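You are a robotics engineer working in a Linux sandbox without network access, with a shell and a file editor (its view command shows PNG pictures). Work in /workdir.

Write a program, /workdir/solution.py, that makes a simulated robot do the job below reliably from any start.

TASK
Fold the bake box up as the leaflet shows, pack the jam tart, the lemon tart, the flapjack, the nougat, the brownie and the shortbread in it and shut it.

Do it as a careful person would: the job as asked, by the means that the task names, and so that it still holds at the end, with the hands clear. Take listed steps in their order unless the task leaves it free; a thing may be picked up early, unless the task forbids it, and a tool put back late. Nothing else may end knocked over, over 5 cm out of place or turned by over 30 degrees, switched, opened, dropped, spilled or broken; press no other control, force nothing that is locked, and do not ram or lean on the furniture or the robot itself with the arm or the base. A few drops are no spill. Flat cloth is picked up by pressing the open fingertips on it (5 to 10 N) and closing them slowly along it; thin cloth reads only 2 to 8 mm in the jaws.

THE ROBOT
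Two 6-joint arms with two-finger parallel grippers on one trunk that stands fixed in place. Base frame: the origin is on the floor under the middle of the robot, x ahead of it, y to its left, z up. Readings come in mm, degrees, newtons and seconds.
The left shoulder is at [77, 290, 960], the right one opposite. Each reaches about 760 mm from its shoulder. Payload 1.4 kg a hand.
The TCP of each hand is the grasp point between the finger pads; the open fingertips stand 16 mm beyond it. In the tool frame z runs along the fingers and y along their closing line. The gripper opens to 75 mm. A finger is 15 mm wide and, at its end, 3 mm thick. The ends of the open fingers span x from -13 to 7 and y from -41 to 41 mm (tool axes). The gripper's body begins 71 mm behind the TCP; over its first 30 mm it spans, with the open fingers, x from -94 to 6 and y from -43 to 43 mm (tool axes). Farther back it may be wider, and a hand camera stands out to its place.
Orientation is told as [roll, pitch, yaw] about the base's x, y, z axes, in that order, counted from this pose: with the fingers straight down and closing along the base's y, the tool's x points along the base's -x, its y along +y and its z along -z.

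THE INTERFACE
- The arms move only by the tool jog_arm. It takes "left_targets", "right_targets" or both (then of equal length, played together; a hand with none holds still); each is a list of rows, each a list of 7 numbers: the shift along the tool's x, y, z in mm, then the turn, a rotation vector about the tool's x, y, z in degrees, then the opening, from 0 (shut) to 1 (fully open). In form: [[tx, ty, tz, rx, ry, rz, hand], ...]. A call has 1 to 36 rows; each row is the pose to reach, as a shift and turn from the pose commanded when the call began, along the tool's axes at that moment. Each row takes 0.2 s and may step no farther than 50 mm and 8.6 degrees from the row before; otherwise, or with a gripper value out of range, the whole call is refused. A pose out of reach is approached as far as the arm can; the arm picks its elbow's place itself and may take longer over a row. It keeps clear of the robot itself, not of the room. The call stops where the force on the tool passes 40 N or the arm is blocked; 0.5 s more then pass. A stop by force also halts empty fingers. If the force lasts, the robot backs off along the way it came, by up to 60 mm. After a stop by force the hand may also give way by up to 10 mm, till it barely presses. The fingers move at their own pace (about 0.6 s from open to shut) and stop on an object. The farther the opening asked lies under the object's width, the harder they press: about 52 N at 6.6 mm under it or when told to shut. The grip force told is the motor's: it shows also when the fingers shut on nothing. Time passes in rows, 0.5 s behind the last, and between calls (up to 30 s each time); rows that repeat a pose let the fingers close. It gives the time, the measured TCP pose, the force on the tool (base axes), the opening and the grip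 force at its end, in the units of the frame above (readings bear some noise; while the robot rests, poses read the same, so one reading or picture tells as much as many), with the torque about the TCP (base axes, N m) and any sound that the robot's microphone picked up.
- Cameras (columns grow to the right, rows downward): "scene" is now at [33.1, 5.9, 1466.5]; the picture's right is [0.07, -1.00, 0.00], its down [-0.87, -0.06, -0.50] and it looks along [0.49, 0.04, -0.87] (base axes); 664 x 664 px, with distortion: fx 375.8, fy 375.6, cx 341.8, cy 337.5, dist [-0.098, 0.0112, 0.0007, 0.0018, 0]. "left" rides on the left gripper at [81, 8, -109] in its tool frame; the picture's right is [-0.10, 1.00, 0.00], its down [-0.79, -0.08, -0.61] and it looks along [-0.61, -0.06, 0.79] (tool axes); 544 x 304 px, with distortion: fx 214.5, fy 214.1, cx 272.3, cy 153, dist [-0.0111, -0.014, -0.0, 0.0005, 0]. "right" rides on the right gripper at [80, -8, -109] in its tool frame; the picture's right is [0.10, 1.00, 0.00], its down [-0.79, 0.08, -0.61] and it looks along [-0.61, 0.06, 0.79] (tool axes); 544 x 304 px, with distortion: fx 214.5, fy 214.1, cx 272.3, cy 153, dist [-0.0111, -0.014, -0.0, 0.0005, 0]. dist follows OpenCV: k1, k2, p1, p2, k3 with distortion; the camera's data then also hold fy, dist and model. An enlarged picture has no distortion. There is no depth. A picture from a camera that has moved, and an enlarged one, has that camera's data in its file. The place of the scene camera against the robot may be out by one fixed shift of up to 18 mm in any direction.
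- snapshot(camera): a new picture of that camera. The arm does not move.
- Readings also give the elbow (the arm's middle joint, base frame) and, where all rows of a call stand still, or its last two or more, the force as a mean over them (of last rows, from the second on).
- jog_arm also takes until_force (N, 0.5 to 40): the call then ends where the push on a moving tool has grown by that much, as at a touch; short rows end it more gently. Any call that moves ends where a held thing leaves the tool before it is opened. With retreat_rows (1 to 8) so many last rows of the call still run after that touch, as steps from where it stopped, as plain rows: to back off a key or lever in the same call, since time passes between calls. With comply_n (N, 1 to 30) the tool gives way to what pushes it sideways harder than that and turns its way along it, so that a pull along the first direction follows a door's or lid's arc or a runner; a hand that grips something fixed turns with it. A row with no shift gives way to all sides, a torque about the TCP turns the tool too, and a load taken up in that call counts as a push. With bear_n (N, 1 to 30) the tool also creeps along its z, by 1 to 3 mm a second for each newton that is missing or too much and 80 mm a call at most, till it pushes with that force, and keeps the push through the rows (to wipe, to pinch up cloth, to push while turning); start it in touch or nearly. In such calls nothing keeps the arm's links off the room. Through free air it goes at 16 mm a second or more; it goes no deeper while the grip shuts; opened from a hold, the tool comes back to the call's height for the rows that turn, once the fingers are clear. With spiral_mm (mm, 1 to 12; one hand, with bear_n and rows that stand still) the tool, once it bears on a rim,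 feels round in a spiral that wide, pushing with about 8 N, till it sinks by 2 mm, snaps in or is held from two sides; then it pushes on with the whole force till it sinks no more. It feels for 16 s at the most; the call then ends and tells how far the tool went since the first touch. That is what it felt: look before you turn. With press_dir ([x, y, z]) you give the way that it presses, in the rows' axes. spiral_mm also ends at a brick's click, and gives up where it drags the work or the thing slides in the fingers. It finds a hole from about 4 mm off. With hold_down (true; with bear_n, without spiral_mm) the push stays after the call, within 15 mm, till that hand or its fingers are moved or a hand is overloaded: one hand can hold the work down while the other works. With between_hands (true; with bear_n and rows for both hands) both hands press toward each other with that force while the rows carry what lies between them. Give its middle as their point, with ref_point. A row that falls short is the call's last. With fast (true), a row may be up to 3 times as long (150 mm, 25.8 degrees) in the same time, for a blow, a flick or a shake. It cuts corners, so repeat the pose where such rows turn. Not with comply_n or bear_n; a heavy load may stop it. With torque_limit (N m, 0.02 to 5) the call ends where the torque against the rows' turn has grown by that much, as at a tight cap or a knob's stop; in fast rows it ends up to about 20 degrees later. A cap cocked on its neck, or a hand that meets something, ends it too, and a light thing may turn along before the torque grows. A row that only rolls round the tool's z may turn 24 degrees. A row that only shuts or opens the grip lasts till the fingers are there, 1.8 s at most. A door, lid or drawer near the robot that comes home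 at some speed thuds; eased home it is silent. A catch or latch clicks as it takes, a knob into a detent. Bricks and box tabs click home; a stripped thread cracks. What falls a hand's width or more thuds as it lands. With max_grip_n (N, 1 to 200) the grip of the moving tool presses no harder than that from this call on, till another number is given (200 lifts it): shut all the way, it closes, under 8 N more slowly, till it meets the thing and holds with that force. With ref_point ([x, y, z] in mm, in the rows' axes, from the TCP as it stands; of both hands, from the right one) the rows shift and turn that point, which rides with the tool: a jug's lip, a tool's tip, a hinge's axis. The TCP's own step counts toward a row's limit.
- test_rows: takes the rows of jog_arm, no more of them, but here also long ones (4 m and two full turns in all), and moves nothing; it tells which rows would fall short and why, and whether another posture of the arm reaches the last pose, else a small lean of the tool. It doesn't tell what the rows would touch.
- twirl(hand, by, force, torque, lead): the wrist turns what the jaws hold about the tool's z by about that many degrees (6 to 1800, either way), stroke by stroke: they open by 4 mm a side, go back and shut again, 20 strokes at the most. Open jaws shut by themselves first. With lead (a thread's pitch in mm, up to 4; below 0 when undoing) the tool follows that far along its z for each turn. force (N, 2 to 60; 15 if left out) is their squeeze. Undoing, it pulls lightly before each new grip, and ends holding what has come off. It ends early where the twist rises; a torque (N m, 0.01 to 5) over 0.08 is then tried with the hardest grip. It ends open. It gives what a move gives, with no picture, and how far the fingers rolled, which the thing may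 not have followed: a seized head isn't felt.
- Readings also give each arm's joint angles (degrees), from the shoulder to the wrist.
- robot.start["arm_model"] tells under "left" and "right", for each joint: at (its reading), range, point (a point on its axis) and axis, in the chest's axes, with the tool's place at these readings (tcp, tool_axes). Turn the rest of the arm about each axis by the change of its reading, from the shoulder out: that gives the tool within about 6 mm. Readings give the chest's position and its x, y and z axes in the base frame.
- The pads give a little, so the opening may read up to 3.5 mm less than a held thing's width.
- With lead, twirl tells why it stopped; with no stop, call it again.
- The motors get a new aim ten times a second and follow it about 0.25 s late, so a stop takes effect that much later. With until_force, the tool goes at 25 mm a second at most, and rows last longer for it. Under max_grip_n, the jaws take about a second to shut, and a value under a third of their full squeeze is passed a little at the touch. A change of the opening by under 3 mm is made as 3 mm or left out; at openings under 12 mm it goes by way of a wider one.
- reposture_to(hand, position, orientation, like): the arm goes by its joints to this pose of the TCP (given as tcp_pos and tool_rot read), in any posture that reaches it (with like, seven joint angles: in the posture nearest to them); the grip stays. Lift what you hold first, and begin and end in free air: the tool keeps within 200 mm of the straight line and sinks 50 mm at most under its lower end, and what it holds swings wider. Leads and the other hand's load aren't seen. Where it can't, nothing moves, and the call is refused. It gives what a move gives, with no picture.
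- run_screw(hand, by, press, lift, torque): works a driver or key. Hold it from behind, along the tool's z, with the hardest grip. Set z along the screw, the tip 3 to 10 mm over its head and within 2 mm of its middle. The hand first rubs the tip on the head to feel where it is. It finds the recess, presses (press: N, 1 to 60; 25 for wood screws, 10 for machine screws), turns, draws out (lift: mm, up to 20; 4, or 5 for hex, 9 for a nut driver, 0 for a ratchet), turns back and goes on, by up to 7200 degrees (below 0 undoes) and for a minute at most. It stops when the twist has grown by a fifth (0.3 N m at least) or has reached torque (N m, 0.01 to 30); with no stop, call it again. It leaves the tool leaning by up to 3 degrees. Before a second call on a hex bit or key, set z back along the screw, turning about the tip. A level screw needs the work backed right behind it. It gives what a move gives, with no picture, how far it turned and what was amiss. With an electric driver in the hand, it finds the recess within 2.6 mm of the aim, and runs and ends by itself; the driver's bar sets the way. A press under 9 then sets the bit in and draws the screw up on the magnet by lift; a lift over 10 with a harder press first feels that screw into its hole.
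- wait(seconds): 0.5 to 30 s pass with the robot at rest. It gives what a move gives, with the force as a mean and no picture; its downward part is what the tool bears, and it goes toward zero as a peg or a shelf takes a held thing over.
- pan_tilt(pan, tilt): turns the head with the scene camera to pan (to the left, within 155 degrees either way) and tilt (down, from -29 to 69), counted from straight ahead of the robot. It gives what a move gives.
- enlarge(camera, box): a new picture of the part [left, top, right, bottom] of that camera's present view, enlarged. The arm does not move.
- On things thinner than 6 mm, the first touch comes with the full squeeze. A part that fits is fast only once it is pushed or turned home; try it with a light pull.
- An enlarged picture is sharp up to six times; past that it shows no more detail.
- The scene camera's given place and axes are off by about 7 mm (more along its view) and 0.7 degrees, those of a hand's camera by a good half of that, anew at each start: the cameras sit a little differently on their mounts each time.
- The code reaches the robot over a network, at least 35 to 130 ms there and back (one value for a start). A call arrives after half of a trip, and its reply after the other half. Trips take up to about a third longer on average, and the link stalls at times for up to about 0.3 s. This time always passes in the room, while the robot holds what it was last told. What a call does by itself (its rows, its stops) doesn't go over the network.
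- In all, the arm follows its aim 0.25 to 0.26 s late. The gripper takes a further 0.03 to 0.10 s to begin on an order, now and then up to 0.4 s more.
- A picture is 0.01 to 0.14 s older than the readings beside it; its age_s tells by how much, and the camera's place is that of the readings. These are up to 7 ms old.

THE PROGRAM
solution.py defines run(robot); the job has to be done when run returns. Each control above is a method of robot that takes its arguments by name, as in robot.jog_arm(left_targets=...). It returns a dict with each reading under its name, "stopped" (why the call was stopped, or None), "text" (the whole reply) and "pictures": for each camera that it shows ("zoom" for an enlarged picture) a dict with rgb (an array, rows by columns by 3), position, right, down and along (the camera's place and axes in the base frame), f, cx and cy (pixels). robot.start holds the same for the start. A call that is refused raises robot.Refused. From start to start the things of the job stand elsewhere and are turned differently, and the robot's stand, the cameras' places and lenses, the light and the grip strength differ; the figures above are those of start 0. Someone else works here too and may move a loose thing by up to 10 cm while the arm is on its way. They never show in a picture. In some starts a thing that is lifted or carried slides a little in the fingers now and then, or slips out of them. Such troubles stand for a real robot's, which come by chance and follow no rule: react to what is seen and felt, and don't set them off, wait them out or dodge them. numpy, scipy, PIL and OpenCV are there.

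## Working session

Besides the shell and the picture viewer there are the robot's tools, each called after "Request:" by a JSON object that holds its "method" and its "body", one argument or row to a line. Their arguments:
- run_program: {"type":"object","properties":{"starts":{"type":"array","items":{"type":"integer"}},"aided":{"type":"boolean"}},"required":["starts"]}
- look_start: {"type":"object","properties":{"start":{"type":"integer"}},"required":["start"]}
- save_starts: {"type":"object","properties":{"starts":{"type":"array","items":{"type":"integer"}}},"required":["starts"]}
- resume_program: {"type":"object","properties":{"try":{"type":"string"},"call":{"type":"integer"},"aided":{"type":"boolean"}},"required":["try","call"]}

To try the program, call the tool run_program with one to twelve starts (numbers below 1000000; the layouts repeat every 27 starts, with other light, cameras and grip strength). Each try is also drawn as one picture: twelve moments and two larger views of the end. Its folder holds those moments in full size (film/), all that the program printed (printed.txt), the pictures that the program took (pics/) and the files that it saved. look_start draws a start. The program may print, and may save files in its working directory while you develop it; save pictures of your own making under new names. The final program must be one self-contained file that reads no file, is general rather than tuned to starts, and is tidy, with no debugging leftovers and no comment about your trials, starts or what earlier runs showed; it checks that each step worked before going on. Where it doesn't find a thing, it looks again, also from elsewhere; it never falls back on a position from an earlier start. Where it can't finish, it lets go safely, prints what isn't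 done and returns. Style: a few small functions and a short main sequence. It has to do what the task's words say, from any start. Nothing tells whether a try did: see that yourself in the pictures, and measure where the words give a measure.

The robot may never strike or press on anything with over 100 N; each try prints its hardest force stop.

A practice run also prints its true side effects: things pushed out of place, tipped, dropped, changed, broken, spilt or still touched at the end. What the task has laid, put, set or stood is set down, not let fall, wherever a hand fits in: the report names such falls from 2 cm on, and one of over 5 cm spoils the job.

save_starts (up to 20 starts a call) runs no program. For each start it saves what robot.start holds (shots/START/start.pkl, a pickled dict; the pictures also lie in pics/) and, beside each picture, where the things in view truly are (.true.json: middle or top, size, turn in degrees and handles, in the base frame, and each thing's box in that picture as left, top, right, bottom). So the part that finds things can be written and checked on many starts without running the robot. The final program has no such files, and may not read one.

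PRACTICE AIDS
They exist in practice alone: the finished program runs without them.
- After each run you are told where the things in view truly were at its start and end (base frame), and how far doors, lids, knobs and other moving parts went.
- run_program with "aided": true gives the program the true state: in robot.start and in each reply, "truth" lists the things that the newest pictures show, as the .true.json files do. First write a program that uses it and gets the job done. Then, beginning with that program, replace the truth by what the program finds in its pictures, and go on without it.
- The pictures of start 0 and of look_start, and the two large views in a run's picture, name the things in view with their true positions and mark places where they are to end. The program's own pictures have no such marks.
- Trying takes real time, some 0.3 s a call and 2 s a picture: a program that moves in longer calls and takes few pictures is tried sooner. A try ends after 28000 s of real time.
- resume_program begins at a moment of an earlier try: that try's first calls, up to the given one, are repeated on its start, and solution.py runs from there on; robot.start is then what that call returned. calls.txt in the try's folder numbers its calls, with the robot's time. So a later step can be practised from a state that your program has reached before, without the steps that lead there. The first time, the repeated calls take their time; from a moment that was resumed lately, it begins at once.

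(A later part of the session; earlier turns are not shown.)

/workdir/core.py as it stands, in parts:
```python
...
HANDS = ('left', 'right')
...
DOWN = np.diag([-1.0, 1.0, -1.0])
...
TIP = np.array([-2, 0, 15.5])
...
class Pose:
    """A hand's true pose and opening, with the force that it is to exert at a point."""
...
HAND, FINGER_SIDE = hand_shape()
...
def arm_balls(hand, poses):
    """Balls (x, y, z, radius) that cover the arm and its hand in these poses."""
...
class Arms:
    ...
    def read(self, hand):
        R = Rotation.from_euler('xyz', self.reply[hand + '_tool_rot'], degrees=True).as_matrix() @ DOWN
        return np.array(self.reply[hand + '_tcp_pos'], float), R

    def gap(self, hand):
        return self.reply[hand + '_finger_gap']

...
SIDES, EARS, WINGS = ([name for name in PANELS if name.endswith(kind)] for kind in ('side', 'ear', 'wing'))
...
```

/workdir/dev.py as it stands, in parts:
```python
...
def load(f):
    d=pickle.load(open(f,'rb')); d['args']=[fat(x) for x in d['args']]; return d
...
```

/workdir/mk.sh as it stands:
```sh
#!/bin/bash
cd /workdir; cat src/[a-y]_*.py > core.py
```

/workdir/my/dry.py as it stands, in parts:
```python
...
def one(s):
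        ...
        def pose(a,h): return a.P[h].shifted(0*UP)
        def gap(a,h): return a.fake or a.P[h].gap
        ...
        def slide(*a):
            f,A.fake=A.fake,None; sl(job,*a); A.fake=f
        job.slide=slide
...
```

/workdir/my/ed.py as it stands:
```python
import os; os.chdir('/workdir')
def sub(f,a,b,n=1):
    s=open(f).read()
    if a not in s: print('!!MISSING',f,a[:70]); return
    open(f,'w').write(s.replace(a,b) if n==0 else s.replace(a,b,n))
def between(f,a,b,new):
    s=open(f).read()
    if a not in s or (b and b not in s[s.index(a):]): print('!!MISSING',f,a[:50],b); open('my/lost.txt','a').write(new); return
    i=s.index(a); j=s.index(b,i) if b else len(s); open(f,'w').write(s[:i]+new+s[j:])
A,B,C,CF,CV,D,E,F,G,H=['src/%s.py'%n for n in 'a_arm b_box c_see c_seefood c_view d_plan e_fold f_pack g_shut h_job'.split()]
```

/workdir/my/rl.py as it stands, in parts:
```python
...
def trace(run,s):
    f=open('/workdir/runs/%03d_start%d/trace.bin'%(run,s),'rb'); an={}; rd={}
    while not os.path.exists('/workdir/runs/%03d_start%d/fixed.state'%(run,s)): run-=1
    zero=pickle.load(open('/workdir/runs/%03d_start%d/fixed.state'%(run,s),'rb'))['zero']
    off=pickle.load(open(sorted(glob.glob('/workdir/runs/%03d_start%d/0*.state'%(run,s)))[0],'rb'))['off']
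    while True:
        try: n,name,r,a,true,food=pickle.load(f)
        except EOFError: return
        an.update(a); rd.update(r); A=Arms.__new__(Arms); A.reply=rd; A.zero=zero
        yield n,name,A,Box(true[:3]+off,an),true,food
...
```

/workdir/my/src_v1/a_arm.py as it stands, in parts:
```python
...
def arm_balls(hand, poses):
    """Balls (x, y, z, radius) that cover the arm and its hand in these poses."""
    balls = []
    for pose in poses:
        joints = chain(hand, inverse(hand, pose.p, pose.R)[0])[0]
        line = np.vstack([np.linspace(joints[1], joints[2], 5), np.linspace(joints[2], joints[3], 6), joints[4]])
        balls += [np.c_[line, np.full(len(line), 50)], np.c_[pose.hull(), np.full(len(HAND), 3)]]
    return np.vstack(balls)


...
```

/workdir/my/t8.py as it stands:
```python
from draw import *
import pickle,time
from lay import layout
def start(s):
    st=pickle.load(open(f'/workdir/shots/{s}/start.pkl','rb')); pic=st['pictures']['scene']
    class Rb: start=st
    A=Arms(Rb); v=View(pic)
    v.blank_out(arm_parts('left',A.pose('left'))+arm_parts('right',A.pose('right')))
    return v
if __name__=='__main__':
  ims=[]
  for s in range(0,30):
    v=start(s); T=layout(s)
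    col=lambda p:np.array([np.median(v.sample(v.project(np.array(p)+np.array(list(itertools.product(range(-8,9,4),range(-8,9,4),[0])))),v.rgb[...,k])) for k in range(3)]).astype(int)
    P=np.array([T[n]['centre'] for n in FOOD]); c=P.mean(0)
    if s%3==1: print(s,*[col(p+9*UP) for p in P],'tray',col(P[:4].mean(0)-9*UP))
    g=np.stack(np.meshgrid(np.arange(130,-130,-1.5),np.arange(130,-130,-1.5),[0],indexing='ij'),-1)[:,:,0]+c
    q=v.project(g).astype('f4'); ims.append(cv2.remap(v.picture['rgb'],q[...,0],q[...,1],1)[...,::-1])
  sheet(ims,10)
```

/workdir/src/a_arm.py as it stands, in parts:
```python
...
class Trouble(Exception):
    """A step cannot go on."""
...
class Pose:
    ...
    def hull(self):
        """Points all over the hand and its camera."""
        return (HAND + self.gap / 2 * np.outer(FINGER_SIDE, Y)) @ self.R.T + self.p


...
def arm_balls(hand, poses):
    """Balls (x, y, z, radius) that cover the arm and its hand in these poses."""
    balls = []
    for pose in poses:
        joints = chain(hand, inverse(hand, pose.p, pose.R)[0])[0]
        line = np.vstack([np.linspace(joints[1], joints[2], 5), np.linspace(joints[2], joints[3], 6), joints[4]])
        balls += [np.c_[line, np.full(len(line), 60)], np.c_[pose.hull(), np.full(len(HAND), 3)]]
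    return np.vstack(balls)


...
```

```bash
cd /workdir && cat src/f_pack.py src/g_shut.py src/h_job.py
```

```text
PAD, PLAY = np.array([-3, 0, 11.0]), 20


def pick_pose(name, spot, twist, lean):
    """The open jaws round a pastry that lies at the spot."""
    length, width, height = FOOD[name][:3]
    return Pose(spot[:3] + height / 2 * UP, aim(spot[3] + twist, lean, 0), PLAY + (length if twist % 180 else width), tool_point=PAD)


def best_pick(job, hand, name, liked=15, facing=None):
    """How well this hand can take the pastry, and in which style."""
    things = np.vstack([job.box.balls()] + [[*(spot[:3] + 9 * UP), 21] for n, spot in job.food.items() if n != name])
    options = []
    for twist, lean in itertools.product(range(0, 360, 15 if 'tart' in name else 90), range(-20, 46, 5)):
        pose = pick_pose(name, job.food[name], twist, lean)
        cost = 0.3 * abs(lean - liked) + (FOOD[name].length + PLAY - pose.gap) + 2 * max(0, 6 - room_round(pose, things))
        cost += 0 if facing is None else 0.2 * np.linalg.norm(spin_of(facing.T @ pose.R))
        options.append((min(reach(hand, [pose, pose.shifted(50 * UP)]), 20) - cost, (twist, lean)))
    return max(options)


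def in_box(box, spot):
    """A spot's coordinates (u, v) on the box's base, or None where it lies outside."""
    R, t = box.frame('base')
    place = ((spot[:3] - t) @ R)[:2]
    return place if np.all(np.abs(place) < [88, 74]) else None


def free_slot(job, name):
    """The pastry's own slot, or the nearest free place where another pastry has come to lie on it."""
    places = np.array([FOOD[name].slot, *itertools.product(range(-54, 55, 6), range(-36, 37, 6))])
    room = cdist(places, [*job.packed.values(), (999, 999)]).min(1)
    return places[np.argmax(np.minimum(room, 46) - 0.03 * np.linalg.norm(places - places[0], axis=1))]


def slot_pose(box, name, slot, twist, lean, gap):
    return Pose(box.at(*slot, CARD + FOOD[name].height / 2), aim(box.place[2] + twist, lean, 0), gap, tool_point=PAD)


def slot_work(box, name, slot, hand, liked):
    """The ways to set a pastry down, at best with the lean that it was taken with."""
    def keys(box, *style):
        return [slot_pose(box, name, slot, *style, FOOD[name].length + 6).shifted(height * UP) for height in (0, 62)]
    styles = {(twist, lean): 0.5 * abs(lean - liked) for twist in range(0, 360, 90) for lean in range(-5, 41, 5)}
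    return Work(box, keys, styles, (), hands=[hand])


def pick_up(job, hand, name, lean):
    """Looks at a pastry from above, feels for what it stands on and takes it in a light grip. Gives the pose and its lean."""
    arms = job.arms
    above = pick_pose(name, job.food[name], *best_pick(job, hand, name, lean)[1]).shifted(50 * UP, 75)
    arms.travel(hand, above)
    sight = job.look_at_food(hand, name)
    style = best_pick(job, hand, name, lean, above.R)[1]
    pose = pick_pose(name, job.food[name], *style)
    lag = arms.follow(hand, [pose.shifted(35 * UP), pose.shifted(22 * UP)], 3)
    arms.follow(hand, [pose.shifted(-11 * UP)], 3, lag)
    higher = np.clip(arms.pose(hand).p[2] - pose.p[2] + 5, -6, 14)
    note('  felt %.1f' % higher)
    pose = pose.shifted(higher * sight / max(sight[2], 0.35) - 1.5 * UP)
    grip = pose.shifted(0 * UP, pose.gap - PLAY + 1)
    arms.follow(hand, [pose, pose.shifted(0 * UP, grip.gap + 7), grip, grip], 3, lag, max_grip_n=2.5)
    grip.gap = 0
    arms.move(hand, [grip])
    arms.wait(1)
    note('  took %s %s %s %.1f' % (name, *style, pose.gap - PLAY - arms.gap(hand)), hand)
    if not 12 < arms.gap(hand) < pose.gap - PLAY + 4:
        raise Trouble(f'the fingers do not close on the {name}')
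    return grip.shifted(0 * UP), style[1]


def set_down(arms, hand, pose):
    """The fingers open just as the pastry lands, or they would tighten on it."""
    lag = arms.follow(hand, [pose.shifted(height * UP) for height in (55, 30, 14)], 3)
    way = [pose.shifted(0 * UP)] + [pose.shifted(0 * UP, arms.gap(hand) + 10)] * 4
    way[0].extra = way[1].extra = lag
    note('  put', hand)
    arms.laden = False
    arms.move(hand, way[:1] + way + [way[1].shifted(60 * UP)], 7)


def best_carrier(job, name, slot):
    """The work at the slot for the hand that best reaches the pastry."""
    options = []
    for hand in HANDS:
        score, (_, lean) = best_pick(job, hand, name)
        work = slot_work(job.box, name, slot, hand, lean)
        options += [(score + 0.1 * plan_here(work, job.box)[0], hand, work)] * int(score > -15)
    note('picks %s' % [(round(o[0]), o[1]) for o in options])
    if not options:
        raise Trouble(f'no hand reaches the {name}')
    return max(options)[2]


def carry(job, name, slot):
    """Carries a pastry to its slot, just over the walls. If the box is not ready for it, it is put back."""
    arms = job.arms
    hand, style = job.stage(best_carrier(job, name, slot))
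    taken, lean = pick_up(job, hand, name, style[1])
    arms.laden, goal = True, slot_pose(job.box, name, slot, *style, taken.gap)
    try:
        arms.travel(hand, goal.shifted(70 * UP), 80)
        job.check_box()
        set_down(arms, hand, goal.shifted(0.2 * abs(lean - style[1]) * UP))
    except Trouble:
        if arms.laden:
            arms.travel(hand, taken.shifted(70 * UP), 80)
            set_down(arms, hand, taken)
        raise
    finally:
        arms.laden = False


def pack(job, name):
    """Puts a pastry in the box, unless it lies there, and sees to it that it has not stayed behind."""
    was = job.find_food(name)[name]
    slot = in_box(job.box, was)
    if slot is None:
        slot = free_slot(job, name)
        carry(job, name, slot)
        now = job.find_food().get(name)
        if now is not None and in_box(job.box, now) is None and np.linalg.norm((now - was)[:2]) < 130:
            raise Trouble(f'the {name} has not come along')
    job.packed[name] = slot


def lift_pose(box, wall, flap, sign, lean, along, gap=26):
    """The jaws astride the lid flap, with the back wall and the flap at these angles."""
    R, t = box.but({'back wall': wall, 'lid': 0, 'lid flap': flap}).frame('lid flap')
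    return Pose(t + R @ [along, 281, 0], R @ turn(UP, lean) @ np.column_stack([sign * X, sign * UP, -Y]), gap)


def lift_work(box):
    def keys(box, *style):
        return [lift_pose(box, wall, 66, *style) for wall in (30, 0, 62)]
    return Work(box, keys, jaw_styles((-35, 0, 35)), family('lid'), pin_work(box, {(u, v): (5 - v) / 25 for v in (5, -20) for u in (0, -35, 35)}))


def raise_back(job):
    """Takes the lid by its flap and lifts it, so that the back wall stays partly up."""
    hand, style = job.stage(lift_work(job.box), 'back wall')
    rest = job.box.angles['back wall']
    start = lift_pose(job.box, rest, max(job.box.angles['lid flap'], 58), *style)
    job.hover(hand, start.shifted(-45 * start.R[:, 2]))
    job.arms.move(hand, [start.shifted(-45 * start.R[:, 2]), start] + [start.shifted(0 * UP, 1)] * 5, 12, max_grip_n=15)
    note('  pinched', hand)
    job.arms.follow(hand, [lift_pose(job.box, wall, 66, *style, 1) for wall in np.linspace(rest, 62, 7)], 3)
    job.arms.wait(4)
    note('  lifted', hand)
    way = [lift_pose(job.box, wall, 60, *style, gap) for wall, gap in [(42, 1), (24, 1)] + [(24, 30)] * 3]
    job.arms.move(hand, way + [way[-1].shifted(-45 * way[-1].R[:, 2])], 14)
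    job.suppose('back wall', 22)
    job.survey()
    job.expect('back wall', 12)


def lid_pose(jaws, lid, gap=72, force=0):
    """The inner finger holds the lid at this angle, and the outer one is behind the back wall."""
    along = np.interp(lid, [0, 55, 66, 90], [122, 60, 53, 48])
    tip = 50 * Y + along * polar(Y, X, lid)
    return jaws(*tip[:2], -30, gap, ((130 / along + force) * polar(X, Y, min(lid + 15, 80)))[:2])


def swing_way(box, jaws):
    """The inner finger pushes the lid's end until the back wall stands. Then it wipes down the lid, so that the box does not tip."""
    way, lid = [], min(box.angles['lid'], 40)
    rest = min(box.angles['back wall'], 85 - lid)
    for wall, back, below in [(rest, 45, 28), *np.linspace((rest, 10, 28), (85 - lid, 5, 22), 10)]:
        tip = 47.2 * polar(-X, Y, wall) + 143.3 * polar(-X, Y, wall + lid) - [back, below, 0]
        way.append(jaws(tip[0], max(tip[1], 12), -30, np.clip(2 * tip[1] - 20, 6, 72)))
    return way + [lid_pose(jaws, lid) for lid in np.linspace(5, 55, 11)]


def shut_work(box):
    def rear_keys(box, *style):
        jaws = Jaws(box, 'back wall', *style)
        return swing_way(box, jaws)[::5] + [lid_pose(jaws, 90)]

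    def front_keys(box, *style):
        jaws = Jaws(box, 'front wall', *style)
        return [jaws(-6, 36, -30, 72), jaws(14, 56, -10, 72), jaws(25, 95, -22, 72)]
    return Work(box, rear_keys, jaw_styles((-20, 0, 20)), PANELS, Work(box, front_keys, jaw_styles((-20, 0, 20)), PANELS))


def shut(job):
    """One hand swings the lid over and holds it; the other props the box, then bends the lid flap in and presses the lid home."""
    arms = job.arms
    rear, style, front_style = job.plan(shut_work(job.box), 'back wall', 'lid')
    front = other(rear)
    ahead = Jaws(job.box, 'front wall', *front_style)
    job.hover(front, ahead(-80, 16, -30, 72, finger=1))
    behind = Jaws(job.box, 'back wall', *style)
    arms.follow(front, [ahead(-80, 16, -30, 72, finger=1), ahead(-68, 10, -30, 72, finger=1)], 2)
    arms.move(front, [ahead(-68, 0, -30, 72, (0, force), finger=1) for force in (0, 12)], 10)
    arms.travel(rear, swing_way(job.box, behind)[0], job.box.height() + 70)
    arms.move(rear, swing_way(job.box, behind), 10)
    zoom(job, 'swung')
    arms.move(front, [ahead(-68, 0, -30, 72, finger=1), ahead(-30, 50, -26, 72), ahead(-36, 57, -10, 72)], 10)
    lag = arms.follow(rear, [lid_pose(behind, lid, gap) for lid, gap in ((58, 72), (62, 72), (65, 64), (65, 58))], 4)
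    zoom(job, 'held')
    tuck = [ahead(inward, 57, -10, 72, (force, 0)) for inward, force in ((-20, 0), (-10, 1), (0, 2), (9, 3), (14, 3), (14, 3))]
    arms.follow(front, tuck, 4)
    zoom(job, 'tucked')
    lag = arms.follow(rear, [lid_pose(behind, lid, 58, 2) for lid in (69, 73)], 12, lag)
    note('  half')
    arms.move(front, [tuck[3]], 4)
    arms.follow(rear, [lid_pose(behind, lid, 58, 2) for lid in (77, 81, 83, 83)], 12, lag)
    zoom(job, 'lowered')
    arms.move(front, [ahead(-15, 60, -14, 72), ahead(-15, 100, -22, 72), ahead(22, 100, -22, 72)], 12)
    zoom(job, 'out')
    arms.move(front, [ahead(22, 50, -22, 72, (0, force)) for force in (3, 3, 8, 8, 16, 16, 16)], 8)
    arms.wait(20)
    arms.move(rear, [lid_pose(behind, 90, 72).shifted(height * UP) for height in (10, 50)], 10)
    arms.move(front, [ahead(22, 50, -22, 72), ahead(22, 100, -22, 72)], 8)
    job.box = job.box.but({name: 90 for name in family('back wall') + EARS})
    job.survey()
    zoom(job, 'end')
    job.expect('lid', 175 - job.box.angles['back wall'])


TRIES = 3


class Job:
    """The robot, what it knows of the box, the table and the pastries, and the hand that holds the box down."""

    def __init__(self, robot):
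        self.robot, self.arms = robot, Arms(robot)
        self.cameras = Cameras(self.arms)
        self.box = self.table = self.held = None
        self.food, self.packed, self.creases_at_work, self.locked = {}, {}, (), []

    def survey(self):
        """Parks the arms and measures the box's place and its creases with all three cameras."""
        self.clear(*HANDS)
        for box, *spans in ((self.box,), (self.box, 132, 38), (self.box.but(place=(430, 150, 0)), 264, 180)):
            if spans:
                box = match([self.cameras.enlarged('scene', self.table.grid[self.table.top > 0])], box, SLACK[:9], (), *spans)[1]
            views = self.cameras.watch(box)
            seen, box = match(views, box, SLACK, self.creases_at_work, 36, 8)
            if agreement(seen, box) > 0.65:
                doubted = [name for name in box.loose() if name not in self.locked and agreement(seen, box, [name]) < 0.45]
                seen, box = match_creases(seen, box, SLACK, doubted[:2])
                keep('survey', views, self.box, seen, box, [*self.creases_at_work, *doubted])
                self.box = box.but(dict.fromkeys(self.locked, 90))
                return
            keep('survey', views, self.box, seen, box, self.creases_at_work)
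        raise Trouble('the box is not to be seen')

    def suppose(self, name, angle):
        """Tells the next survey at which angle a crease should be now."""
        self.box = self.box.but({name: self.box.angles[name] + angle - self.box.bend(name)})

    def expect(self, name, least):
        if self.box.bend(name) < least:
            raise Trouble(f'the {name} does not stay folded')

    def find_food(self, *names):
        """The spots of the pastries in sight. Where the head does not see the named ones, it looks farther, and then the hands do."""
        self.clear(*HANDS)
        packed = {name: np.r_[self.box.at(*slot), 0] for name, slot in self.packed.items()}
        near = np.vstack([level_grid(spot[:3], 125, 125) for spot in [*self.food.values(), self.box.at(0, 0)]])
        for camera, grid in [('scene', near)] * bool(self.food) + [(camera, level_grid((450, 0, TABLE), 400, 200)) for camera in CAMERAS]:
            view = self.cameras.enlarged(camera, grid.reshape(-1, 3))
            found = find_food(view, self.table.on_top, self.food, packed)
            keep('food', view, found, self.food)
            if set(names) <= set(found):
                self.food |= found
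                return found
        raise Trouble(f'the {names[0]} is not to be seen')

    def look_at_food(self, hand, name):
        """Finds a pastry anew from the hand above it, and gives the way from there to the camera."""
        view, was = balanced(self.cameras.whole(hand)), self.food[name]
        score, spot = fit_pastry(view, name, fit_pastry(view, name, was, 39)[1], 9)
        keep('food', view, {name: spot}, was)
        if score < -0.08 or np.abs(spot - was)[:2].max() > 36:
            raise Trouble(f'the {name} is not where it was')
        self.food = {n: there + (spot - was) * [1, 1, 0, 0] for n, there in self.food.items()} | {name: spot}
        return unit(view.eye - spot[:3] - 10 * UP)

    def hover(self, hand, pose):
        """Brings a hand to rest straight above the pose, clear of the box, and checks that the box is still there."""
        self.arms.travel(hand, pose.shifted(max(20, TABLE + 68 - pose.point[2]) * UP), self.box.height() + 50)
        self.check_box()

    def check_box(self):
        view = self.cameras.enlarged('scene', self.box.footprint())
        keep('check', [view], self.box, agreement([view], self.box, reach=5))
        if agreement([view], self.box, reach=5) < 0.45:
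            raise Trouble('the box is not where it was')

    def hold(self, hand, style):
        pin = pin_pose(self.box, *style)
        self.hover(hand, pin)
        self.held = hand, pin
        self.arms.move(hand, [pin.shifted(height * UP) for height in (8, 4, 0, -3)] + [pin], 12)

    def clear(self, *hands):
        """Takes these hands off the box and out of the way; the one that holds it goes last."""
        holder, pin = self.held or (None, None)
        self.arms.park(*(hand for hand in hands if hand != holder))
        if holder in hands:
            self.held = None
            self.arms.move(holder, [pin.shifted(0 * UP), pin.shifted(30 * UP)], 12)
            self.arms.park(holder)

    def slide(self, shift, hand, style):
        """Slides and turns the box by so much (x, y, yaw)."""
        keys = slide_work(self.box).keys
        way = [keys(self.box.but(place=on), *style) for on in np.linspace(self.box.place, self.box.place + shift, 12)]
        self.hover(hand, way[0][0])
        self.arms.move(hand, way[0][:1] * 3 + way[0][1:] * 6, 12, max_grip_n=15)
        if not 1 < self.arms.gap(hand) < 6:
            raise Trouble('the fingers do not close on the side wall')
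        self.arms.move(hand, [poses[1] for poses in way + way[-1:]], 12)
        note('  slid', hand)
        self.box, last = self.box.but(place=self.box.place + shift), way[-1][0].shifted(0 * UP)
        self.arms.move(hand, [last] * 3 + [last.shifted(55 * UP)], 14)
        self.survey()

    def plan(self, work, *creases):
        """A good plan for the work on these creases. Where that needs it, the box is slid to a better place first."""
        self.clear(*HANDS)
        self.creases_at_work, plan = (), plan_here(work, self.box)
        for _ in range(4):
            score, move = plan_move(work, self.box, self.table) if plan[0] < 14 else (plan[0], None)
            if score < max(plan[0] + 4, -3):
                break
            note('plan %.0f -> %.0f %s' % (plan[0], score, move))
            self.slide(*move)
            plan = plan_here(work, self.box)
        note('plan %.0f %s %s %s' % plan)
        if plan[0] < -3:
            raise Trouble('no hand reaches the box there')
        self.creases_at_work = creases
        return plan[1:]

    def stage(self, work, *creases):
        """Plans the work, and has the other hand pin the box where the work asks for that."""
        hand, style, pin = self.plan(work, *creases)
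        if work.helper:
            self.hold(other(hand), pin)
        return hand, style

    def let_go(self):
        for hand in HANDS:
            self.arms.move(hand, [self.arms.pose(hand).shifted(0 * UP, min(75, self.arms.gap(hand) + 16))] * 3)
        self.clear(*HANDS)

    def do(self, step, *details):
        """Takes a step. After trouble the hands let go, the box is looked at afresh and the step is taken again."""
        for again in range(TRIES):
            try:
                if again:
                    self.let_go()
                    if self.box:
                        self.survey()
                note('== %s %s' % (step.__name__, details))
                return step(self, *details)
            except (Trouble, self.robot.Refused) as trouble:
                reason = trouble
                note('TROUBLE %s' % trouble)
        raise Trouble(reason)


def get_ready(job):
    """Finds the blank, calibrates the arms and cameras on it, and maps the table."""
    job.arms.park(*HANDS)
    for pan, tilt in ((6, 62), (22, 56), (-10, 66)):
        job.robot.pan_tilt(pan=pan, tilt=tilt)
        seen, blank = match([job.cameras.whole('scene')], Box((430, 150, 0)), (20, 20, 5, 0, 0, 15, 0.7, 0.7, 0), (), 264, 180)
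        if agreement(seen, blank) > 0.7:
            break
    else:
        raise Trouble('the blank is not to be seen')
    blank, errors = calibration(list(sightings(job.cameras, blank)), blank)
    for hand, (zero, mount) in errors.items():
        job.arms.zero[hand], job.cameras.mounts[hand] = zero, mount
        job.arms.move(hand, [PARKED[hand]])
    job.cameras.align(blank)
    job.box, job.table = blank, TableMap(job.cameras.parked['scene'], blank)
    job.find_food()


def easiest_first(job, work, names):
    names = list(names)
    while names:
        yield names.pop(np.argmax([plan_here(work(job.box, name), job.box)[0] for name in names]))


def steps(job):
    """The job's steps, in the leaflet's order."""
    yield get_ready,
    for side in easiest_first(job, flap_work, SIDES):
        yield fold_flap, side, 85
    for ear in easiest_first(job, ear_work, EARS):
        yield fold_ear, ear
    yield fold_flap, 'wall top', 38
    yield raise_front,
    for side in SIDES:
        yield square_side, side
    yield lock_front,
    for wing in easiest_first(job, flap_work, WINGS):
        yield fold_flap, wing, 86
    yield fold_flap, 'lid flap', 45
    yield raise_back,
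    for pastry in FOOD:
        yield pack, pastry
    yield shut,


def run(robot):
    job = Job(robot)
    for step, *details in steps(job):
        try:
            job.do(step, *details)
        except Trouble as trouble:
            print('Not done from this step on:', step.__name__.replace('_', ' '), *details[:1], f'({trouble})')
            with contextlib.suppress(Trouble, robot.Refused):
                job.let_go()
            return
```

```bash
cd /workdir && PYTHONPATH=my python3 - <<'E'
from ed import *
sub(H,"if not 1 < self.arms.gap(hand) < 6:\n            raise Trouble('the fingers do not close on the side wall')","if style[0] in SIDES and not 1 < self.arms.gap(hand) < 6:\n            raise Trouble('the fingers do not close on the side wall')")
E
sed -i 's/f,A.fake=A.fake,None; sl/f,A.fake=A.fake,2.5; sl/' my/dry.py; ./mk.sh; cd my; (nohup python3 dry.py > dry.out 2>&1 &); cat ../dev.py
```

```text
import os; os.environ['OMP_NUM_THREADS']=os.environ['OPENBLAS_NUM_THREADS']='1'
import core
from core import *
import pickle,glob,time,traceback
cv2.setNumThreads(1)
np.set_printoptions(precision=1, suppress=True, linewidth=200)
def truth(r): return {t['name']: t for t in r.get('truth', [])}
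def tangles(r): return {n[9:]: t['now'] for n, t in truth(r).items() if 'now' in t}
SHORT={n:''.join(w[0] for w in n.split()).upper() for n in PANELS}; SHORT['lid']='LID'
class D: job=None; last={}; place=None; n=0; angles={}; true=None; food={}; log=None; calls=0; help=False; off=None; trace=None; step=0; texts=set()
def out(*a): print(*a,file=D.log,flush=True)
def note(tag,h=None):
    A=D.job.arms; an=D.angles
    ch=' '.join('%s %.0f'%(SHORT[n],a) for n,a in an.items() if abs(a-D.last.get(n,0))>1.5)
    D.last.update({n:a for n,a in an.items() if abs(a-D.last.get(n,0))>1.5})
    pl=''
    if D.true is not None and (D.place is None or np.abs(D.true-D.place).max()>2.5): D.place=D.true; pl=str(D.true.round().astype(int))
    out('%3.0f #%d'%(A.reply['time_s'],D.calls)+(time.strftime(' %H:%M') if tag[:2] in('==','EN') else ''),tag,'|',ch,pl,'' if h is None else 'g %.1f f %.0f'%(A.gap(h),A.reply[h+'_finger_force']))
    if tag.startswith('==') and D.job.box: save_state(tag)
def save_state(tag):
    j=D.job; c=j.cameras
    if not os.path.exists('fixed.state'): pickle.dump(dict(zero=j.arms.zero,mounts=c.mounts,trims=c.trims,parked={k:slim(v) for k,v in c.parked.items()},table=j.table),open('fixed.state','wb'))
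    pickle.dump(dict(tag=tag,time=j.arms.reply['time_s'],clicks=j.arms.clicks,off=D.off,job={k:v for k,v in vars(j).items() if k not in('robot','arms','cameras','table')}),open('%04d_%.1f.state'%(D.calls,j.arms.reply['time_s']),'wb'))
def slim(x):
    if isinstance(x,list): return [slim(y) for y in x]
    if not isinstance(x,View): return x
    return dict(picture=dict(x.picture),eye=x.eye,axes=x.axes,mask=np.packbits(np.isnan(x.white)),tool=(x.in_tool.eye,x.in_tool.axes) if hasattr(x,'in_tool') else None)
def fat(x):
    if isinstance(x,list): return [fat(y) for y in x]
    if isinstance(x,Box): return Box(x.place,x.angles)
    if not (isinstance(x,dict) and 'picture' in x): return x
    v=View(x['picture']); v.eye,v.axes=x['eye'],x['axes']; v.white[np.unpackbits(x['mask'])[:v.white.size].reshape(v.white.shape)>0]=np.nan
    if x['tool']: v.in_tool=copy.copy(v); v.in_tool.eye,v.in_tool.axes=x['tool']
    return v
def load(f):
    d=pickle.load(open(f,'rb')); d['args']=[fat(x) for x in d['args']]; return d
def keep(kind,*args):
    A=D.job.arms
    if kind=='check' and args[2]>.7: return
    pickle.dump(dict(args=[slim(x) for x in args],true=D.true,angles=dict(D.angles),food=dict(D.food),locked=list(D.job.locked),work=D.job.creases_at_work),open('%03d_%s.pkl'%(D.n,kind),'wb'))
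    if kind in('align','survey'):
        views,_,seen,box,names=args; true=Box(box.place,D.angles); e=box.place-(0 if D.true is None else D.true[:3])
        if kind=='align' and D.true is not None: D.off=args[1].place-D.true[:3]
        bad=[n for n in PANELS if D.angles and abs(box.bend(n)-true.bend(n))>7 and n not in D.job.locked]
        note('  %s%d %.2f %s %s'%(kind[0],D.n,agreement(seen,box),(e-(0 if D.off is None else D.off)).round().astype(int),' '.join('%s%s=%.0f'%('!'*(n in bad),SHORT[n],box.angles[n]) for n in PANELS if n in names or n in bad)))
    if kind=='check': note('  check%d %.2f'%(D.n,args[2]))
    if kind=='food':
        note('  food%d '%D.n+' '.join('%s%s'%(n[:2],np.r_[s[:2]-D.food[n][:2]-(0 if D.off is None else D.off[:2]),0 if 'tart' in n else (s[3]-D.food[n][3]+90)%180-90].round().astype(int) if n in D.food else s.astype(int)) for n,s in args[1].items() if n not in D.job.packed))
    D.n+=1
core.note=note; core.keep=keep
plain_survey=Job.survey
def survey(self):
    if not (D.help and D.angles): return plain_survey(self)
    try: plain_survey(self)
    except Trouble as t:
        if 'seen' not in str(t): raise
    true=Box(D.true[:3]+D.off,D.angles)
    bad=[n for n in PANELS if abs(self.box.angles[n]-true.angles[n])>7 and n not in self.locked]
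    self.box=self.box.but({n:true.angles[n] for n in bad},true.place if np.abs((self.box.place-true.place+180)%360-180).max()>8 else None)
Job.survey=survey
def hear(r,name='',kw={}):
    D.angles.update(tangles(r)); t=truth(r); b=t.get('bake box')
    if b: D.true=np.array([*b['centre'][:2],b['yaw'],b['tilt']])
    D.food.update({n:np.array([*x['centre'],x['yaw']]) for n,x in t.items() if n in FOOD})
    pickle.dump((D.calls,name,{k:v for k,v in r.items() if k.split('_')[0] in('left','right','time','stopped')},tangles(r),D.true,{n:D.food[n] for n in t if n in FOOD}),D.trace); D.trace.flush()
    for l in r.get('text','').split('\n'):
        k=re.sub(r'[-\d.,\[\] ]+','',l)
        if any(w in l for w in ('sound','hear','click','thud')): out('   ',l[:150])
        elif k not in D.texts and 'row' in l: D.texts.add(k); out('   TEXT',l[:250])
    return r
def listen(robot):
    for name in ('jog_arm','snapshot','wait','enlarge','reposture_to','pan_tilt'):
        def wrapped(f=getattr(robot,name),name=name,**kw):
            D.calls+=1; return hear(f(**kw),name,kw)
        setattr(robot,name,wrapped)
def begin(robot):
    D.log=open('log.txt','w'); D.trace=open('trace.bin','wb'); listen(robot); hear(robot.start); D.t0=robot.start.get('time_s')
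    if 'left_tcp_pos' not in robot.start: robot.start=robot.wait(seconds=.5)
    job=D.job=Job(robot); core.zoom=zoom
    return job
def restore(job,f):
    s=pickle.load(open(f,'rb')); x=pickle.load(open(os.path.dirname(f)+'/fixed.state','rb')); c=job.cameras
    job.arms.zero,c.mounts,c.trims,c.parked,job.table=x['zero'],x['mounts'],x['trims'],{k:fat(v) for k,v in x['parked'].items()},x['table']
    vars(job).update(s['job']); job.box=fat(job.box); job.arms.clicks=s['clicks']; D.off=s['off']; job.arms.lose_track(); out('restored',f,s['tag'])
def zoom(job,tag='',cameras=('scene',)):
    for c in cameras: job.cameras.enlarged(c,np.vstack([job.box.at(u,v,h) for u in(-130,130) for v in(-140,140) for h in(0,150)]))
    note('  '+tag)
def guarded(f,*a):
    try: f(*a)
    except Exception: out(traceback.format_exc()); print('CRASH',traceback.format_exc().split(chr(10))[-2])
    note('END cpu %.0f %s'%(time.process_time(),{SHORT[n]:round(a) for n,a in D.angles.items()}))
def run(robot,help=False,steps=None):
    job=begin(robot); core.Job=lambda r:job; D.help=help
    if steps: core.steps=steps
    guarded(core.run,robot)
def resume(robot,runs,first=None,help=True,steps=None):
    """finds the saved state with this time and pose and goes on from its step"""
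    job=begin(robot); core.Job=lambda r:job; D.help=help
    fs=[f for r in runs for f in glob.glob('/workdir/runs/%03d_*/*_*.state'%r) if abs(float(f.split('_')[-1][:-6])-D.t0)<25]
    def far(f):
        s=pickle.load(open(f,'rb')); return abs(s['time']-D.t0)+(0 if D.true is None else np.abs(s['job']['box'].place-s['off']-D.true[:3]).sum())
    f=min(fs,key=far); restore(job,f); tag=first or pickle.load(open(f,'rb'))['tag']; out(time.ctime()); plain=core.steps
    core.steps=steps or (lambda job: itertools.dropwhile(lambda s: not tag.startswith('== %s %s'%(s[0].__name__,str(tuple(s[1:2]))[:-2])),plain(job)))
    guarded(core.run,robot); out(time.ctime())
def stop(job): pass
```

Request:
{"method": "resume_program", "body": {
  "try": "076_start107",
  "call": 758,
  "aided": true
}}

```text
start 107: the program ran to its end; ended at 1837 s after 55 calls; force stops 0; side effects: none; picture: runs/078_start107/film.png
truly, at the start (base frame, mm): bake box middle [345.0, 235.0, 741.0], turned -15.0 degrees; jam tart middle [228.0, -167.0, 752.0], turned 0.0 degrees; bake box inside top [345.0, 236.0, 743.0], turned -15.0 degrees; lemon tart middle [304.0, -173.0, 752.0], turned -12.0 degrees; flapjack middle [235.0, -93.0, 753.0], turned -1.0 degrees; nougat middle [310.0, -99.0, 754.0], turned -8.0 degrees; brownie middle [241.0, -18.0, 754.0], turned 3.0 degrees; shortbread middle [316.0, -24.0, 752.0], turned -10.0 degrees; bake box wall top middle [312.0, 112.0, 741.0], turned to -0.0 degrees (shut 90.0, open 0.0); bake box inner wall middle [305.0, 86.0, 741.0], turned to 0.0 degrees (shut 90.0, open 0.0); bake box front wall middle [319.0, 138.0, 741.0], turned to -0.0 degrees (shut 90.0, open 0.0); bake box right front ear middle [430.0, 106.0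, 741.0], turned to -0.0 degrees (shut 90.0, open 0.0); bake box left front ear middle [207.0, 165.0, 741.0], turned to -0.0 degrees (shut 90.0, open 0.0); bake box right side middle [456.0, 205.0, 741.0], turned to 0.0 degrees (shut 90.0, open 0.0); bake box left side middle [234.0, 264.0, 741.0], turned to 0.0 degrees (shut 90.0, open 0.0); baking tray middle [272.0, -96.0, 744.0], turned -5.0 degrees
truly, at the end (base frame, mm): bake box middle [313.0, 146.0, 741.0], turned -4.0 degrees; jam tart middle [253.0, 181.0, 751.0], turned -18.0 degrees; bake box inside top [314.0, 148.0, 743.0], turned -4.0 degrees; lemon tart middle [367.0, 167.0, 751.0], turned -133.0 degrees; flapjack middle [254.0, 129.0, 752.0], turned -98.0 degrees; nougat middle [315.0, 175.0, 753.0], turned 177.0 degrees; brownie middle [361.0, 114.0, 753.0], turned -95.0 degrees; shortbread middle [309.0, 122.0, 751.0], turned 83.0 degrees; bake box left back ear middle [253.0, 224.0, 765.0], turned to 89.4 degrees (shut 90.0, open 0.0); bake box back wall middle [319.0, 224.0, 765.0], turned to 87.8 degrees (shut 90.0, open 0.0); bake box right back ear middle [383.0, 214.0, 765.0], turned to 92.4 degrees (shut 90.0, open 0.0); bake box lid middle [314.0, 153.0, 785.0], turned to 94.8 degrees (shut 90.0, open 0.0); bake box left lid wing middle [227.0, 157.0, 767.0], turned to 89.0 degrees (shut 90.0, open 0.0); bake box left side middle [222.0, 152.0, 765.0], turned to 89.6 degrees (shut 90.0, open 0.0); baking tray middle [272.0, -95.0, 744.0], turned -5.0 degrees
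truly, parts that move: bake box wall top turns from 90 (shut) to 0 (open) degrees: -0 at the start, -0 to 96.6 on the way, 79.7 at the end; bake box inner wall turns from 90 (shut) to 0 (open) degrees: 0 at the start, -1.7 to 106.9 on the way, 99.3 at the end; bake box front wall turns from 90 (shut) to 0 (open) degrees: -0 at the start, -0.1 to 90.5 on the way, 89.5 at the end; bake box right front ear turns from 90 (shut) to 0 (open) degrees: -0 at the start, -64.4 to 135.8 on the way, 89.6 at the end; bake box left front ear turns from 90 (shut) to 0 (open) degrees: -0 at the start, -34.5 to 147.2 on the way, 89.6 at the end; bake box right side turns from 90 (shut) to 0 (open) degrees: 0 at the start, 0 to 159.5 on the way, 90.1 at the end; bake box left side turns from 90 (shut) to 0 (open) degrees: 0 at the start, 0 to 150.3 on the way, 89.6 at the end; bake box left lid wing turns from 90 (shut) to 0 (open) degrees: 0 at the start, 0 to 152.2 on the way, 89 at the end
```

```bash
cd /workdir; cat runs/078_start107/log.txt; cat my/dry.out
```

```text
restored /workdir/runs/076_start107/0758_1707.9.state == shut ()
Mon Jan  4 02:41:50 2027
1708 #0 02:41 == shut () | WT 80 LFE 90 FW 90 IW 99 LS 90 RFE 90 RS 90 LBE 87 [ 413  359 -104    0] 
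1718 #2 plan -248 -> 23 (array([-100., -220.,  100.]), 'left', ('right side', -1, -15)) |   
1734 #6   slid | RBE 92 BW 20 RLW 90 [312 146  -4   0] g 2.6 f 18
1744 #12   s0 0.81 [1 1 0]  | LF 55 LLW 89 LID 4  
1744 #12 plan 22 left (1, 0, 0) (-1, 0, -20) |   
1769 #21   swung | LBE 90 BW 90 LID 56  
1776 #27   held | LID 66  
1781 #34   tucked | LF 99 LID 62  
1783 #36   half | LF 101 LID 64  
1788 #42   lowered | LF 95 LID 82  
1791 #44   out | BW 89 LF 86 LID 94  
1832 #54   s1 0.78 [ 3  6 -1] BW=93 !LID=86 !RBE=82 |   
1832 #55   end |   
1832 #55 02:45 END cpu 17 {'WT': 80, 'LFE': 90, 'FW': 90, 'IW': 99, 'LS': 90, 'RFE': 90, 'RS': 90, 'LBE': 89, 'RBE': 92, 'BW': 88, 'RLW': 90, 'LF': 85, 'LLW': 89, 'LID': 95} |   
Mon Jan  4 02:45:30 2027
0 f256 922s cpu29 sl7 raise_back>(22 l-8 j3=96z112lg26)
1 f260 952s cpu33 sl9 
2 f244 1007s cpu47 sl11 raise_back>(22 l-7 j3=95z112lg26) shut(15 l-7 j3=95z192lg67)
3 f224 992s cpu38 sl12 raise_front(-2)
4 f244 944s cpu39 sl7 
5 f292 961s cpu28 sl10 raise_front>(-2) raise_back(15 l-9 j3=97z111lg26)
6 f288 901s cpu30 sl7 
7 f248 909s cpu32 sl7 
8 f240 948s cpu37 sl8 
9 f220 959s cpu30 sl10 
10 f260 891s cpu31 sl6 raise_front>(-2) raise_back>(22 l-7 j3=95z112lg26) shut(21 l-6 j3=94z193lg67)
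11 f220 978s cpu28 sl9 raise_back>(22 l-6 j3=94z112lg26)
12 f184 930s cpu37 sl8 
13 f216 966s cpu38 sl9 raise_back>(22 l-7 j3=95z112lg26)
14 f224 990s cpu39 sl10 raise_back>(22 l-9 j3=97z112lg26)
15 f220 969s cpu33 sl9 
16 f252 952s cpu32 sl8 raise_back>(21 l-8 j3=96z112lg26)
17 f220 915s cpu30 sl7 shut(17 l-7 j3=95z193lg67)
18 f220 921s cpu31 sl8 
19 f248 986s cpu42 sl12 raise_front>(-2) shut>>(24 l-8 j3=96z176lg38)
20 f220 961s cpu31 sl10 raise_front>(-2) raise_back(18 l-9 j3=97z111lg26)
21 f132 946s cpu36 sl9 raise_back>(22 l-7 j3=95z112lg26) N(15 l-9 boardz56rg60) S(20 l-8 boardz58rg64)
22 f168 955s cpu37 sl10 raise_back(18 l-9 j3=97z111lg26)
23 f304 920s cpu25 sl8 raise_front>(-2) LLW(6) raise_back>(16 l-7 j3=95z110lg26)
24 f104 1035s cpu49 sl14 raise_front>>(7)
25 f180 983s cpu37 sl11 raise_front>>(3) raise_back(18 l-8 j3=96z111lg26)
26 f224 987s cpu29 sl10 raise_front>(-2) raise_back(18 l-6 j3=94z112lg26)
```

```bash
cd /workdir/my && cat rl.py | head -40; cat > cl.py <<'E'
import sys; sys.path.insert(0,'/workdir')
from core import *
import pickle,glob
def trace(d):
    f=open(d+'/trace.bin','rb')
    while True:
        try: yield pickle.load(f)
        except Exception: return
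def rd(r,h):
    R=Rotation.from_euler('xyz',r[h+'_tool_rot'],degrees=True).as_matrix()@DOWN
    return Pose(np.array(r[h+'_tcp_pos'])+R@TIP,R,r[h+'_finger_gap'])
def part(i):
    if i<5: return 'upper'
    if i<11: return 'fore%d'%(i-5)
    if i<12: return 'wrist'
    p=HAND[i-12]; return ('finger' if FINGER_SIDE[i-12] else 'cam' if p[0]>8 else 'body' if p[2]>-110 else 'neck')+str(p.astype(int).tolist())
for run in sys.argv[1:]:
  for d in sorted(glob.glob('/workdir/runs/%03d_*'%int(run))):
    best=(999,)
    for n,name,r,an,tr,fo in trace(d):
        if 'left_tcp_pos' not in r: continue
        if np.linalg.norm(np.subtract(r['left_tcp_pos'],r['right_tcp_pos']))>330: continue
        a,b=[arm_balls(h,[rd(r,h)]) for h in HANDS]
        D=cdist(a[:,:3],b[:,:3])-a[:,3:]-b[:,3]; i,j=np.unravel_index(D.argmin(),D.shape)
        best=min(best,(round(D.min()),n,part(i),part(j)))
    print(d[-12:],best)
E
python3 cl.py 76 73 71
```

```text
import sys; sys.path.insert(0,'/workdir')
from dev import *
def trace(run,s):
    f=open('/workdir/runs/%03d_start%d/trace.bin'%(run,s),'rb'); an={}; rd={}
    while not os.path.exists('/workdir/runs/%03d_start%d/fixed.state'%(run,s)): run-=1
    zero=pickle.load(open('/workdir/runs/%03d_start%d/fixed.state'%(run,s),'rb'))['zero']
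    off=pickle.load(open(sorted(glob.glob('/workdir/runs/%03d_start%d/0*.state'%(run,s)))[0],'rb'))['off']
    while True:
        try: n,name,r,a,true,food=pickle.load(f)
        except EOFError: return
        an.update(a); rd.update(r); A=Arms.__new__(Arms); A.reply=rd; A.zero=zero
        yield n,name,A,Box(true[:3]+off,an),true,food
def tips(A,h,box,name='front wall'):
    p=A.pose(h); J=Jaws(box,name,1,0,0); t=sorted([((J.foot-p.finger(k))@J.out,p.finger(k)[2]-TABLE) for k in(1,-1)])
    return np.array(t).ravel(), np.degrees(np.arcsin(p.R[:,2]@-J.out))
if __name__=='__main__':
    run,s,a,b=map(int,sys.argv[1:5]); h=sys.argv[5]; step=int(sys.argv[6]) if len(sys.argv)>6 else 1
    for n,name,A,box,true,food in trace(run,s):
        if a<=n<=b and name=='jog_arm' and (n%step==0 or A.reply['stopped']):
            t,tilt=tips(A,h,box)
            print(n,'o %.0f,%.0f i %.0f,%.0f'%tuple(t),'t%.0f f%.0f'%(tilt,A.reply[h+'_finger_force']),'|',*('%.0f'%box.angles[k] for k in('front wall','wall top','inner wall')),*([np.round(A.reply[h+'_force'])] if len(sys.argv)>7 else []),'S'*bool(A.reply['stopped']))
076_start104 (42, 433, 'body[-94, -55, -100]', 'cam[105, 22, -101]')
076_start107 (47, 355, 'body[-94, 0, -100]', 'body[-94, 55, -72]')
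076_start118 (24, 388, 'cam[105, 22, -135]', 'body[-94, -27, -72]')
076_start127 (26, 385, 'cam[105, -22, -101]', 'body[-94, 55, -100]')
076_start132 (32, 336, 'body[-94, 27, -72]', 'body[-94, 55, -72]')
/076_start38 (32, 197, 'cam[105, -22, -101]', 'body[-94, -55, -72]')
/076_start47 (32, 301, 'cam[105, 22, -101]', 'body[6, -55, -72]')
/076_start57 (40, 339, 'cam[105, -22, -101]', 'body[-94, 55, -100]')
/076_start59 (23, 387, 'wrist', 'body[-94, 55, -72]')
/076_start86 (24, 435, 'wrist', 'body[-94, 55, -72]')
/076_start90 (51, 276, 'fore2', 'fore5')
/076_start96 (46, 174, 'body[6, -55, -72]', 'finger[-24, -25, -55]')
/073_start44 (28, 346, 'wrist', 'body[-94, 55, -72]')
/073_start47 (27, 385, 'body[-94, -55, -100]', 'body[-19, 55, -72]')
/073_start49 (41, 399, 'wrist', 'body[-94, 55, -72]')
/073_start52 (35, 21, 'upper', 'cam[71, 22, -101]')
/073_start57 (31, 376, 'wrist', 'body[-94, 55, -72]')
/073_start59 (27, 234, 'cam[105, -22, -101]', 'body[-94, 55, -100]')
/073_start77 (23, 502, 'wrist', 'body[-94, 55, -72]')
/073_start83 (38, 430, 'wrist', 'body[-94, 55, -72]')
/073_start90 (29, 368, 'wrist', 'body[-94, 55, -72]')
/073_start94 (42, 269, 'cam[105, 22, -135]', 'wrist')
/073_start95 (42, 342, 'wrist', 'body[-94, 55, -72]')
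/073_start96 (27, 807, 'finger[-8, -3, 15]', 'finger[-8, 3, 15]')
/071_start33 (45, 642, 'body[-94, -55, -100]', 'body[6, 55, -72]')
/071_start37 (40, 211, 'cam[105, -22, -101]', 'body[-94, 55, -100]')
/071_start38 (39, 198, 'cam[105, -22, -101]', 'body[-44, -55, -100]')
/071_start53 (54, 522, 'fore1', 'fore5')
/071_start81 (29, 362, 'wrist', 'body[-94, -55, -72]')
/071_start83 (22, 355, 'cam[105, -22, -135]', 'cam[71, 22, -101]')
/071_start85 (44, 320, 'cam[105, -22, -101]', 'body[-44, -55, -100]')
/071_start86 (43, 956, 'wrist', 'fore5')
/071_start90 (45, 175, 'cam[105, -22, -101]', 'body[-94, -55, -100]')
/071_start94 (35, 598, 'wrist', 'body[-44, 55, -100]')
/071_start95 (37, 360, 'wrist', 'cam[105, 22, -101]')
/071_start96 (31, 334, 'wrist', 'cam[71, 22, -101]')
```

```bash
cd /workdir && PYTHONPATH=my python3 - <<'E'
from ed import *
sub(A,"balls += [np.c_[line, np.full(len(line), 60)], np.c_[pose.hull(), np.full(len(HAND), 3)]]","balls += [np.c_[line, np.full(len(line), 50)], np.c_[pose.hull(), np.full(len(HAND), 3)]]")
E
./mk.sh; cd my; time python3 dry.py 3 5 10 19 24 25
```

```text
3 f224 965s cpu39 sl11 raise_front>(6)
5 f292 311s cpu17 sl3 raise_front(-11) !!no hand reaches the box there [399. 142.  -9.]
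10 f260 957s cpu33 sl9 raise_front>(-1)
19 f248 981s cpu40 sl11 raise_front>(1) shut>>(24 l-8 j3=96z176lg38)
24 f104 986s cpu48 sl11 raise_front>>(7)
25 f180 1014s cpu38 sl12 raise_front>>(7) raise_back(21 l-8 j3=96z111lg26)
real	1m58.063s
user	3m25.693s
sys	0m9.876s
```

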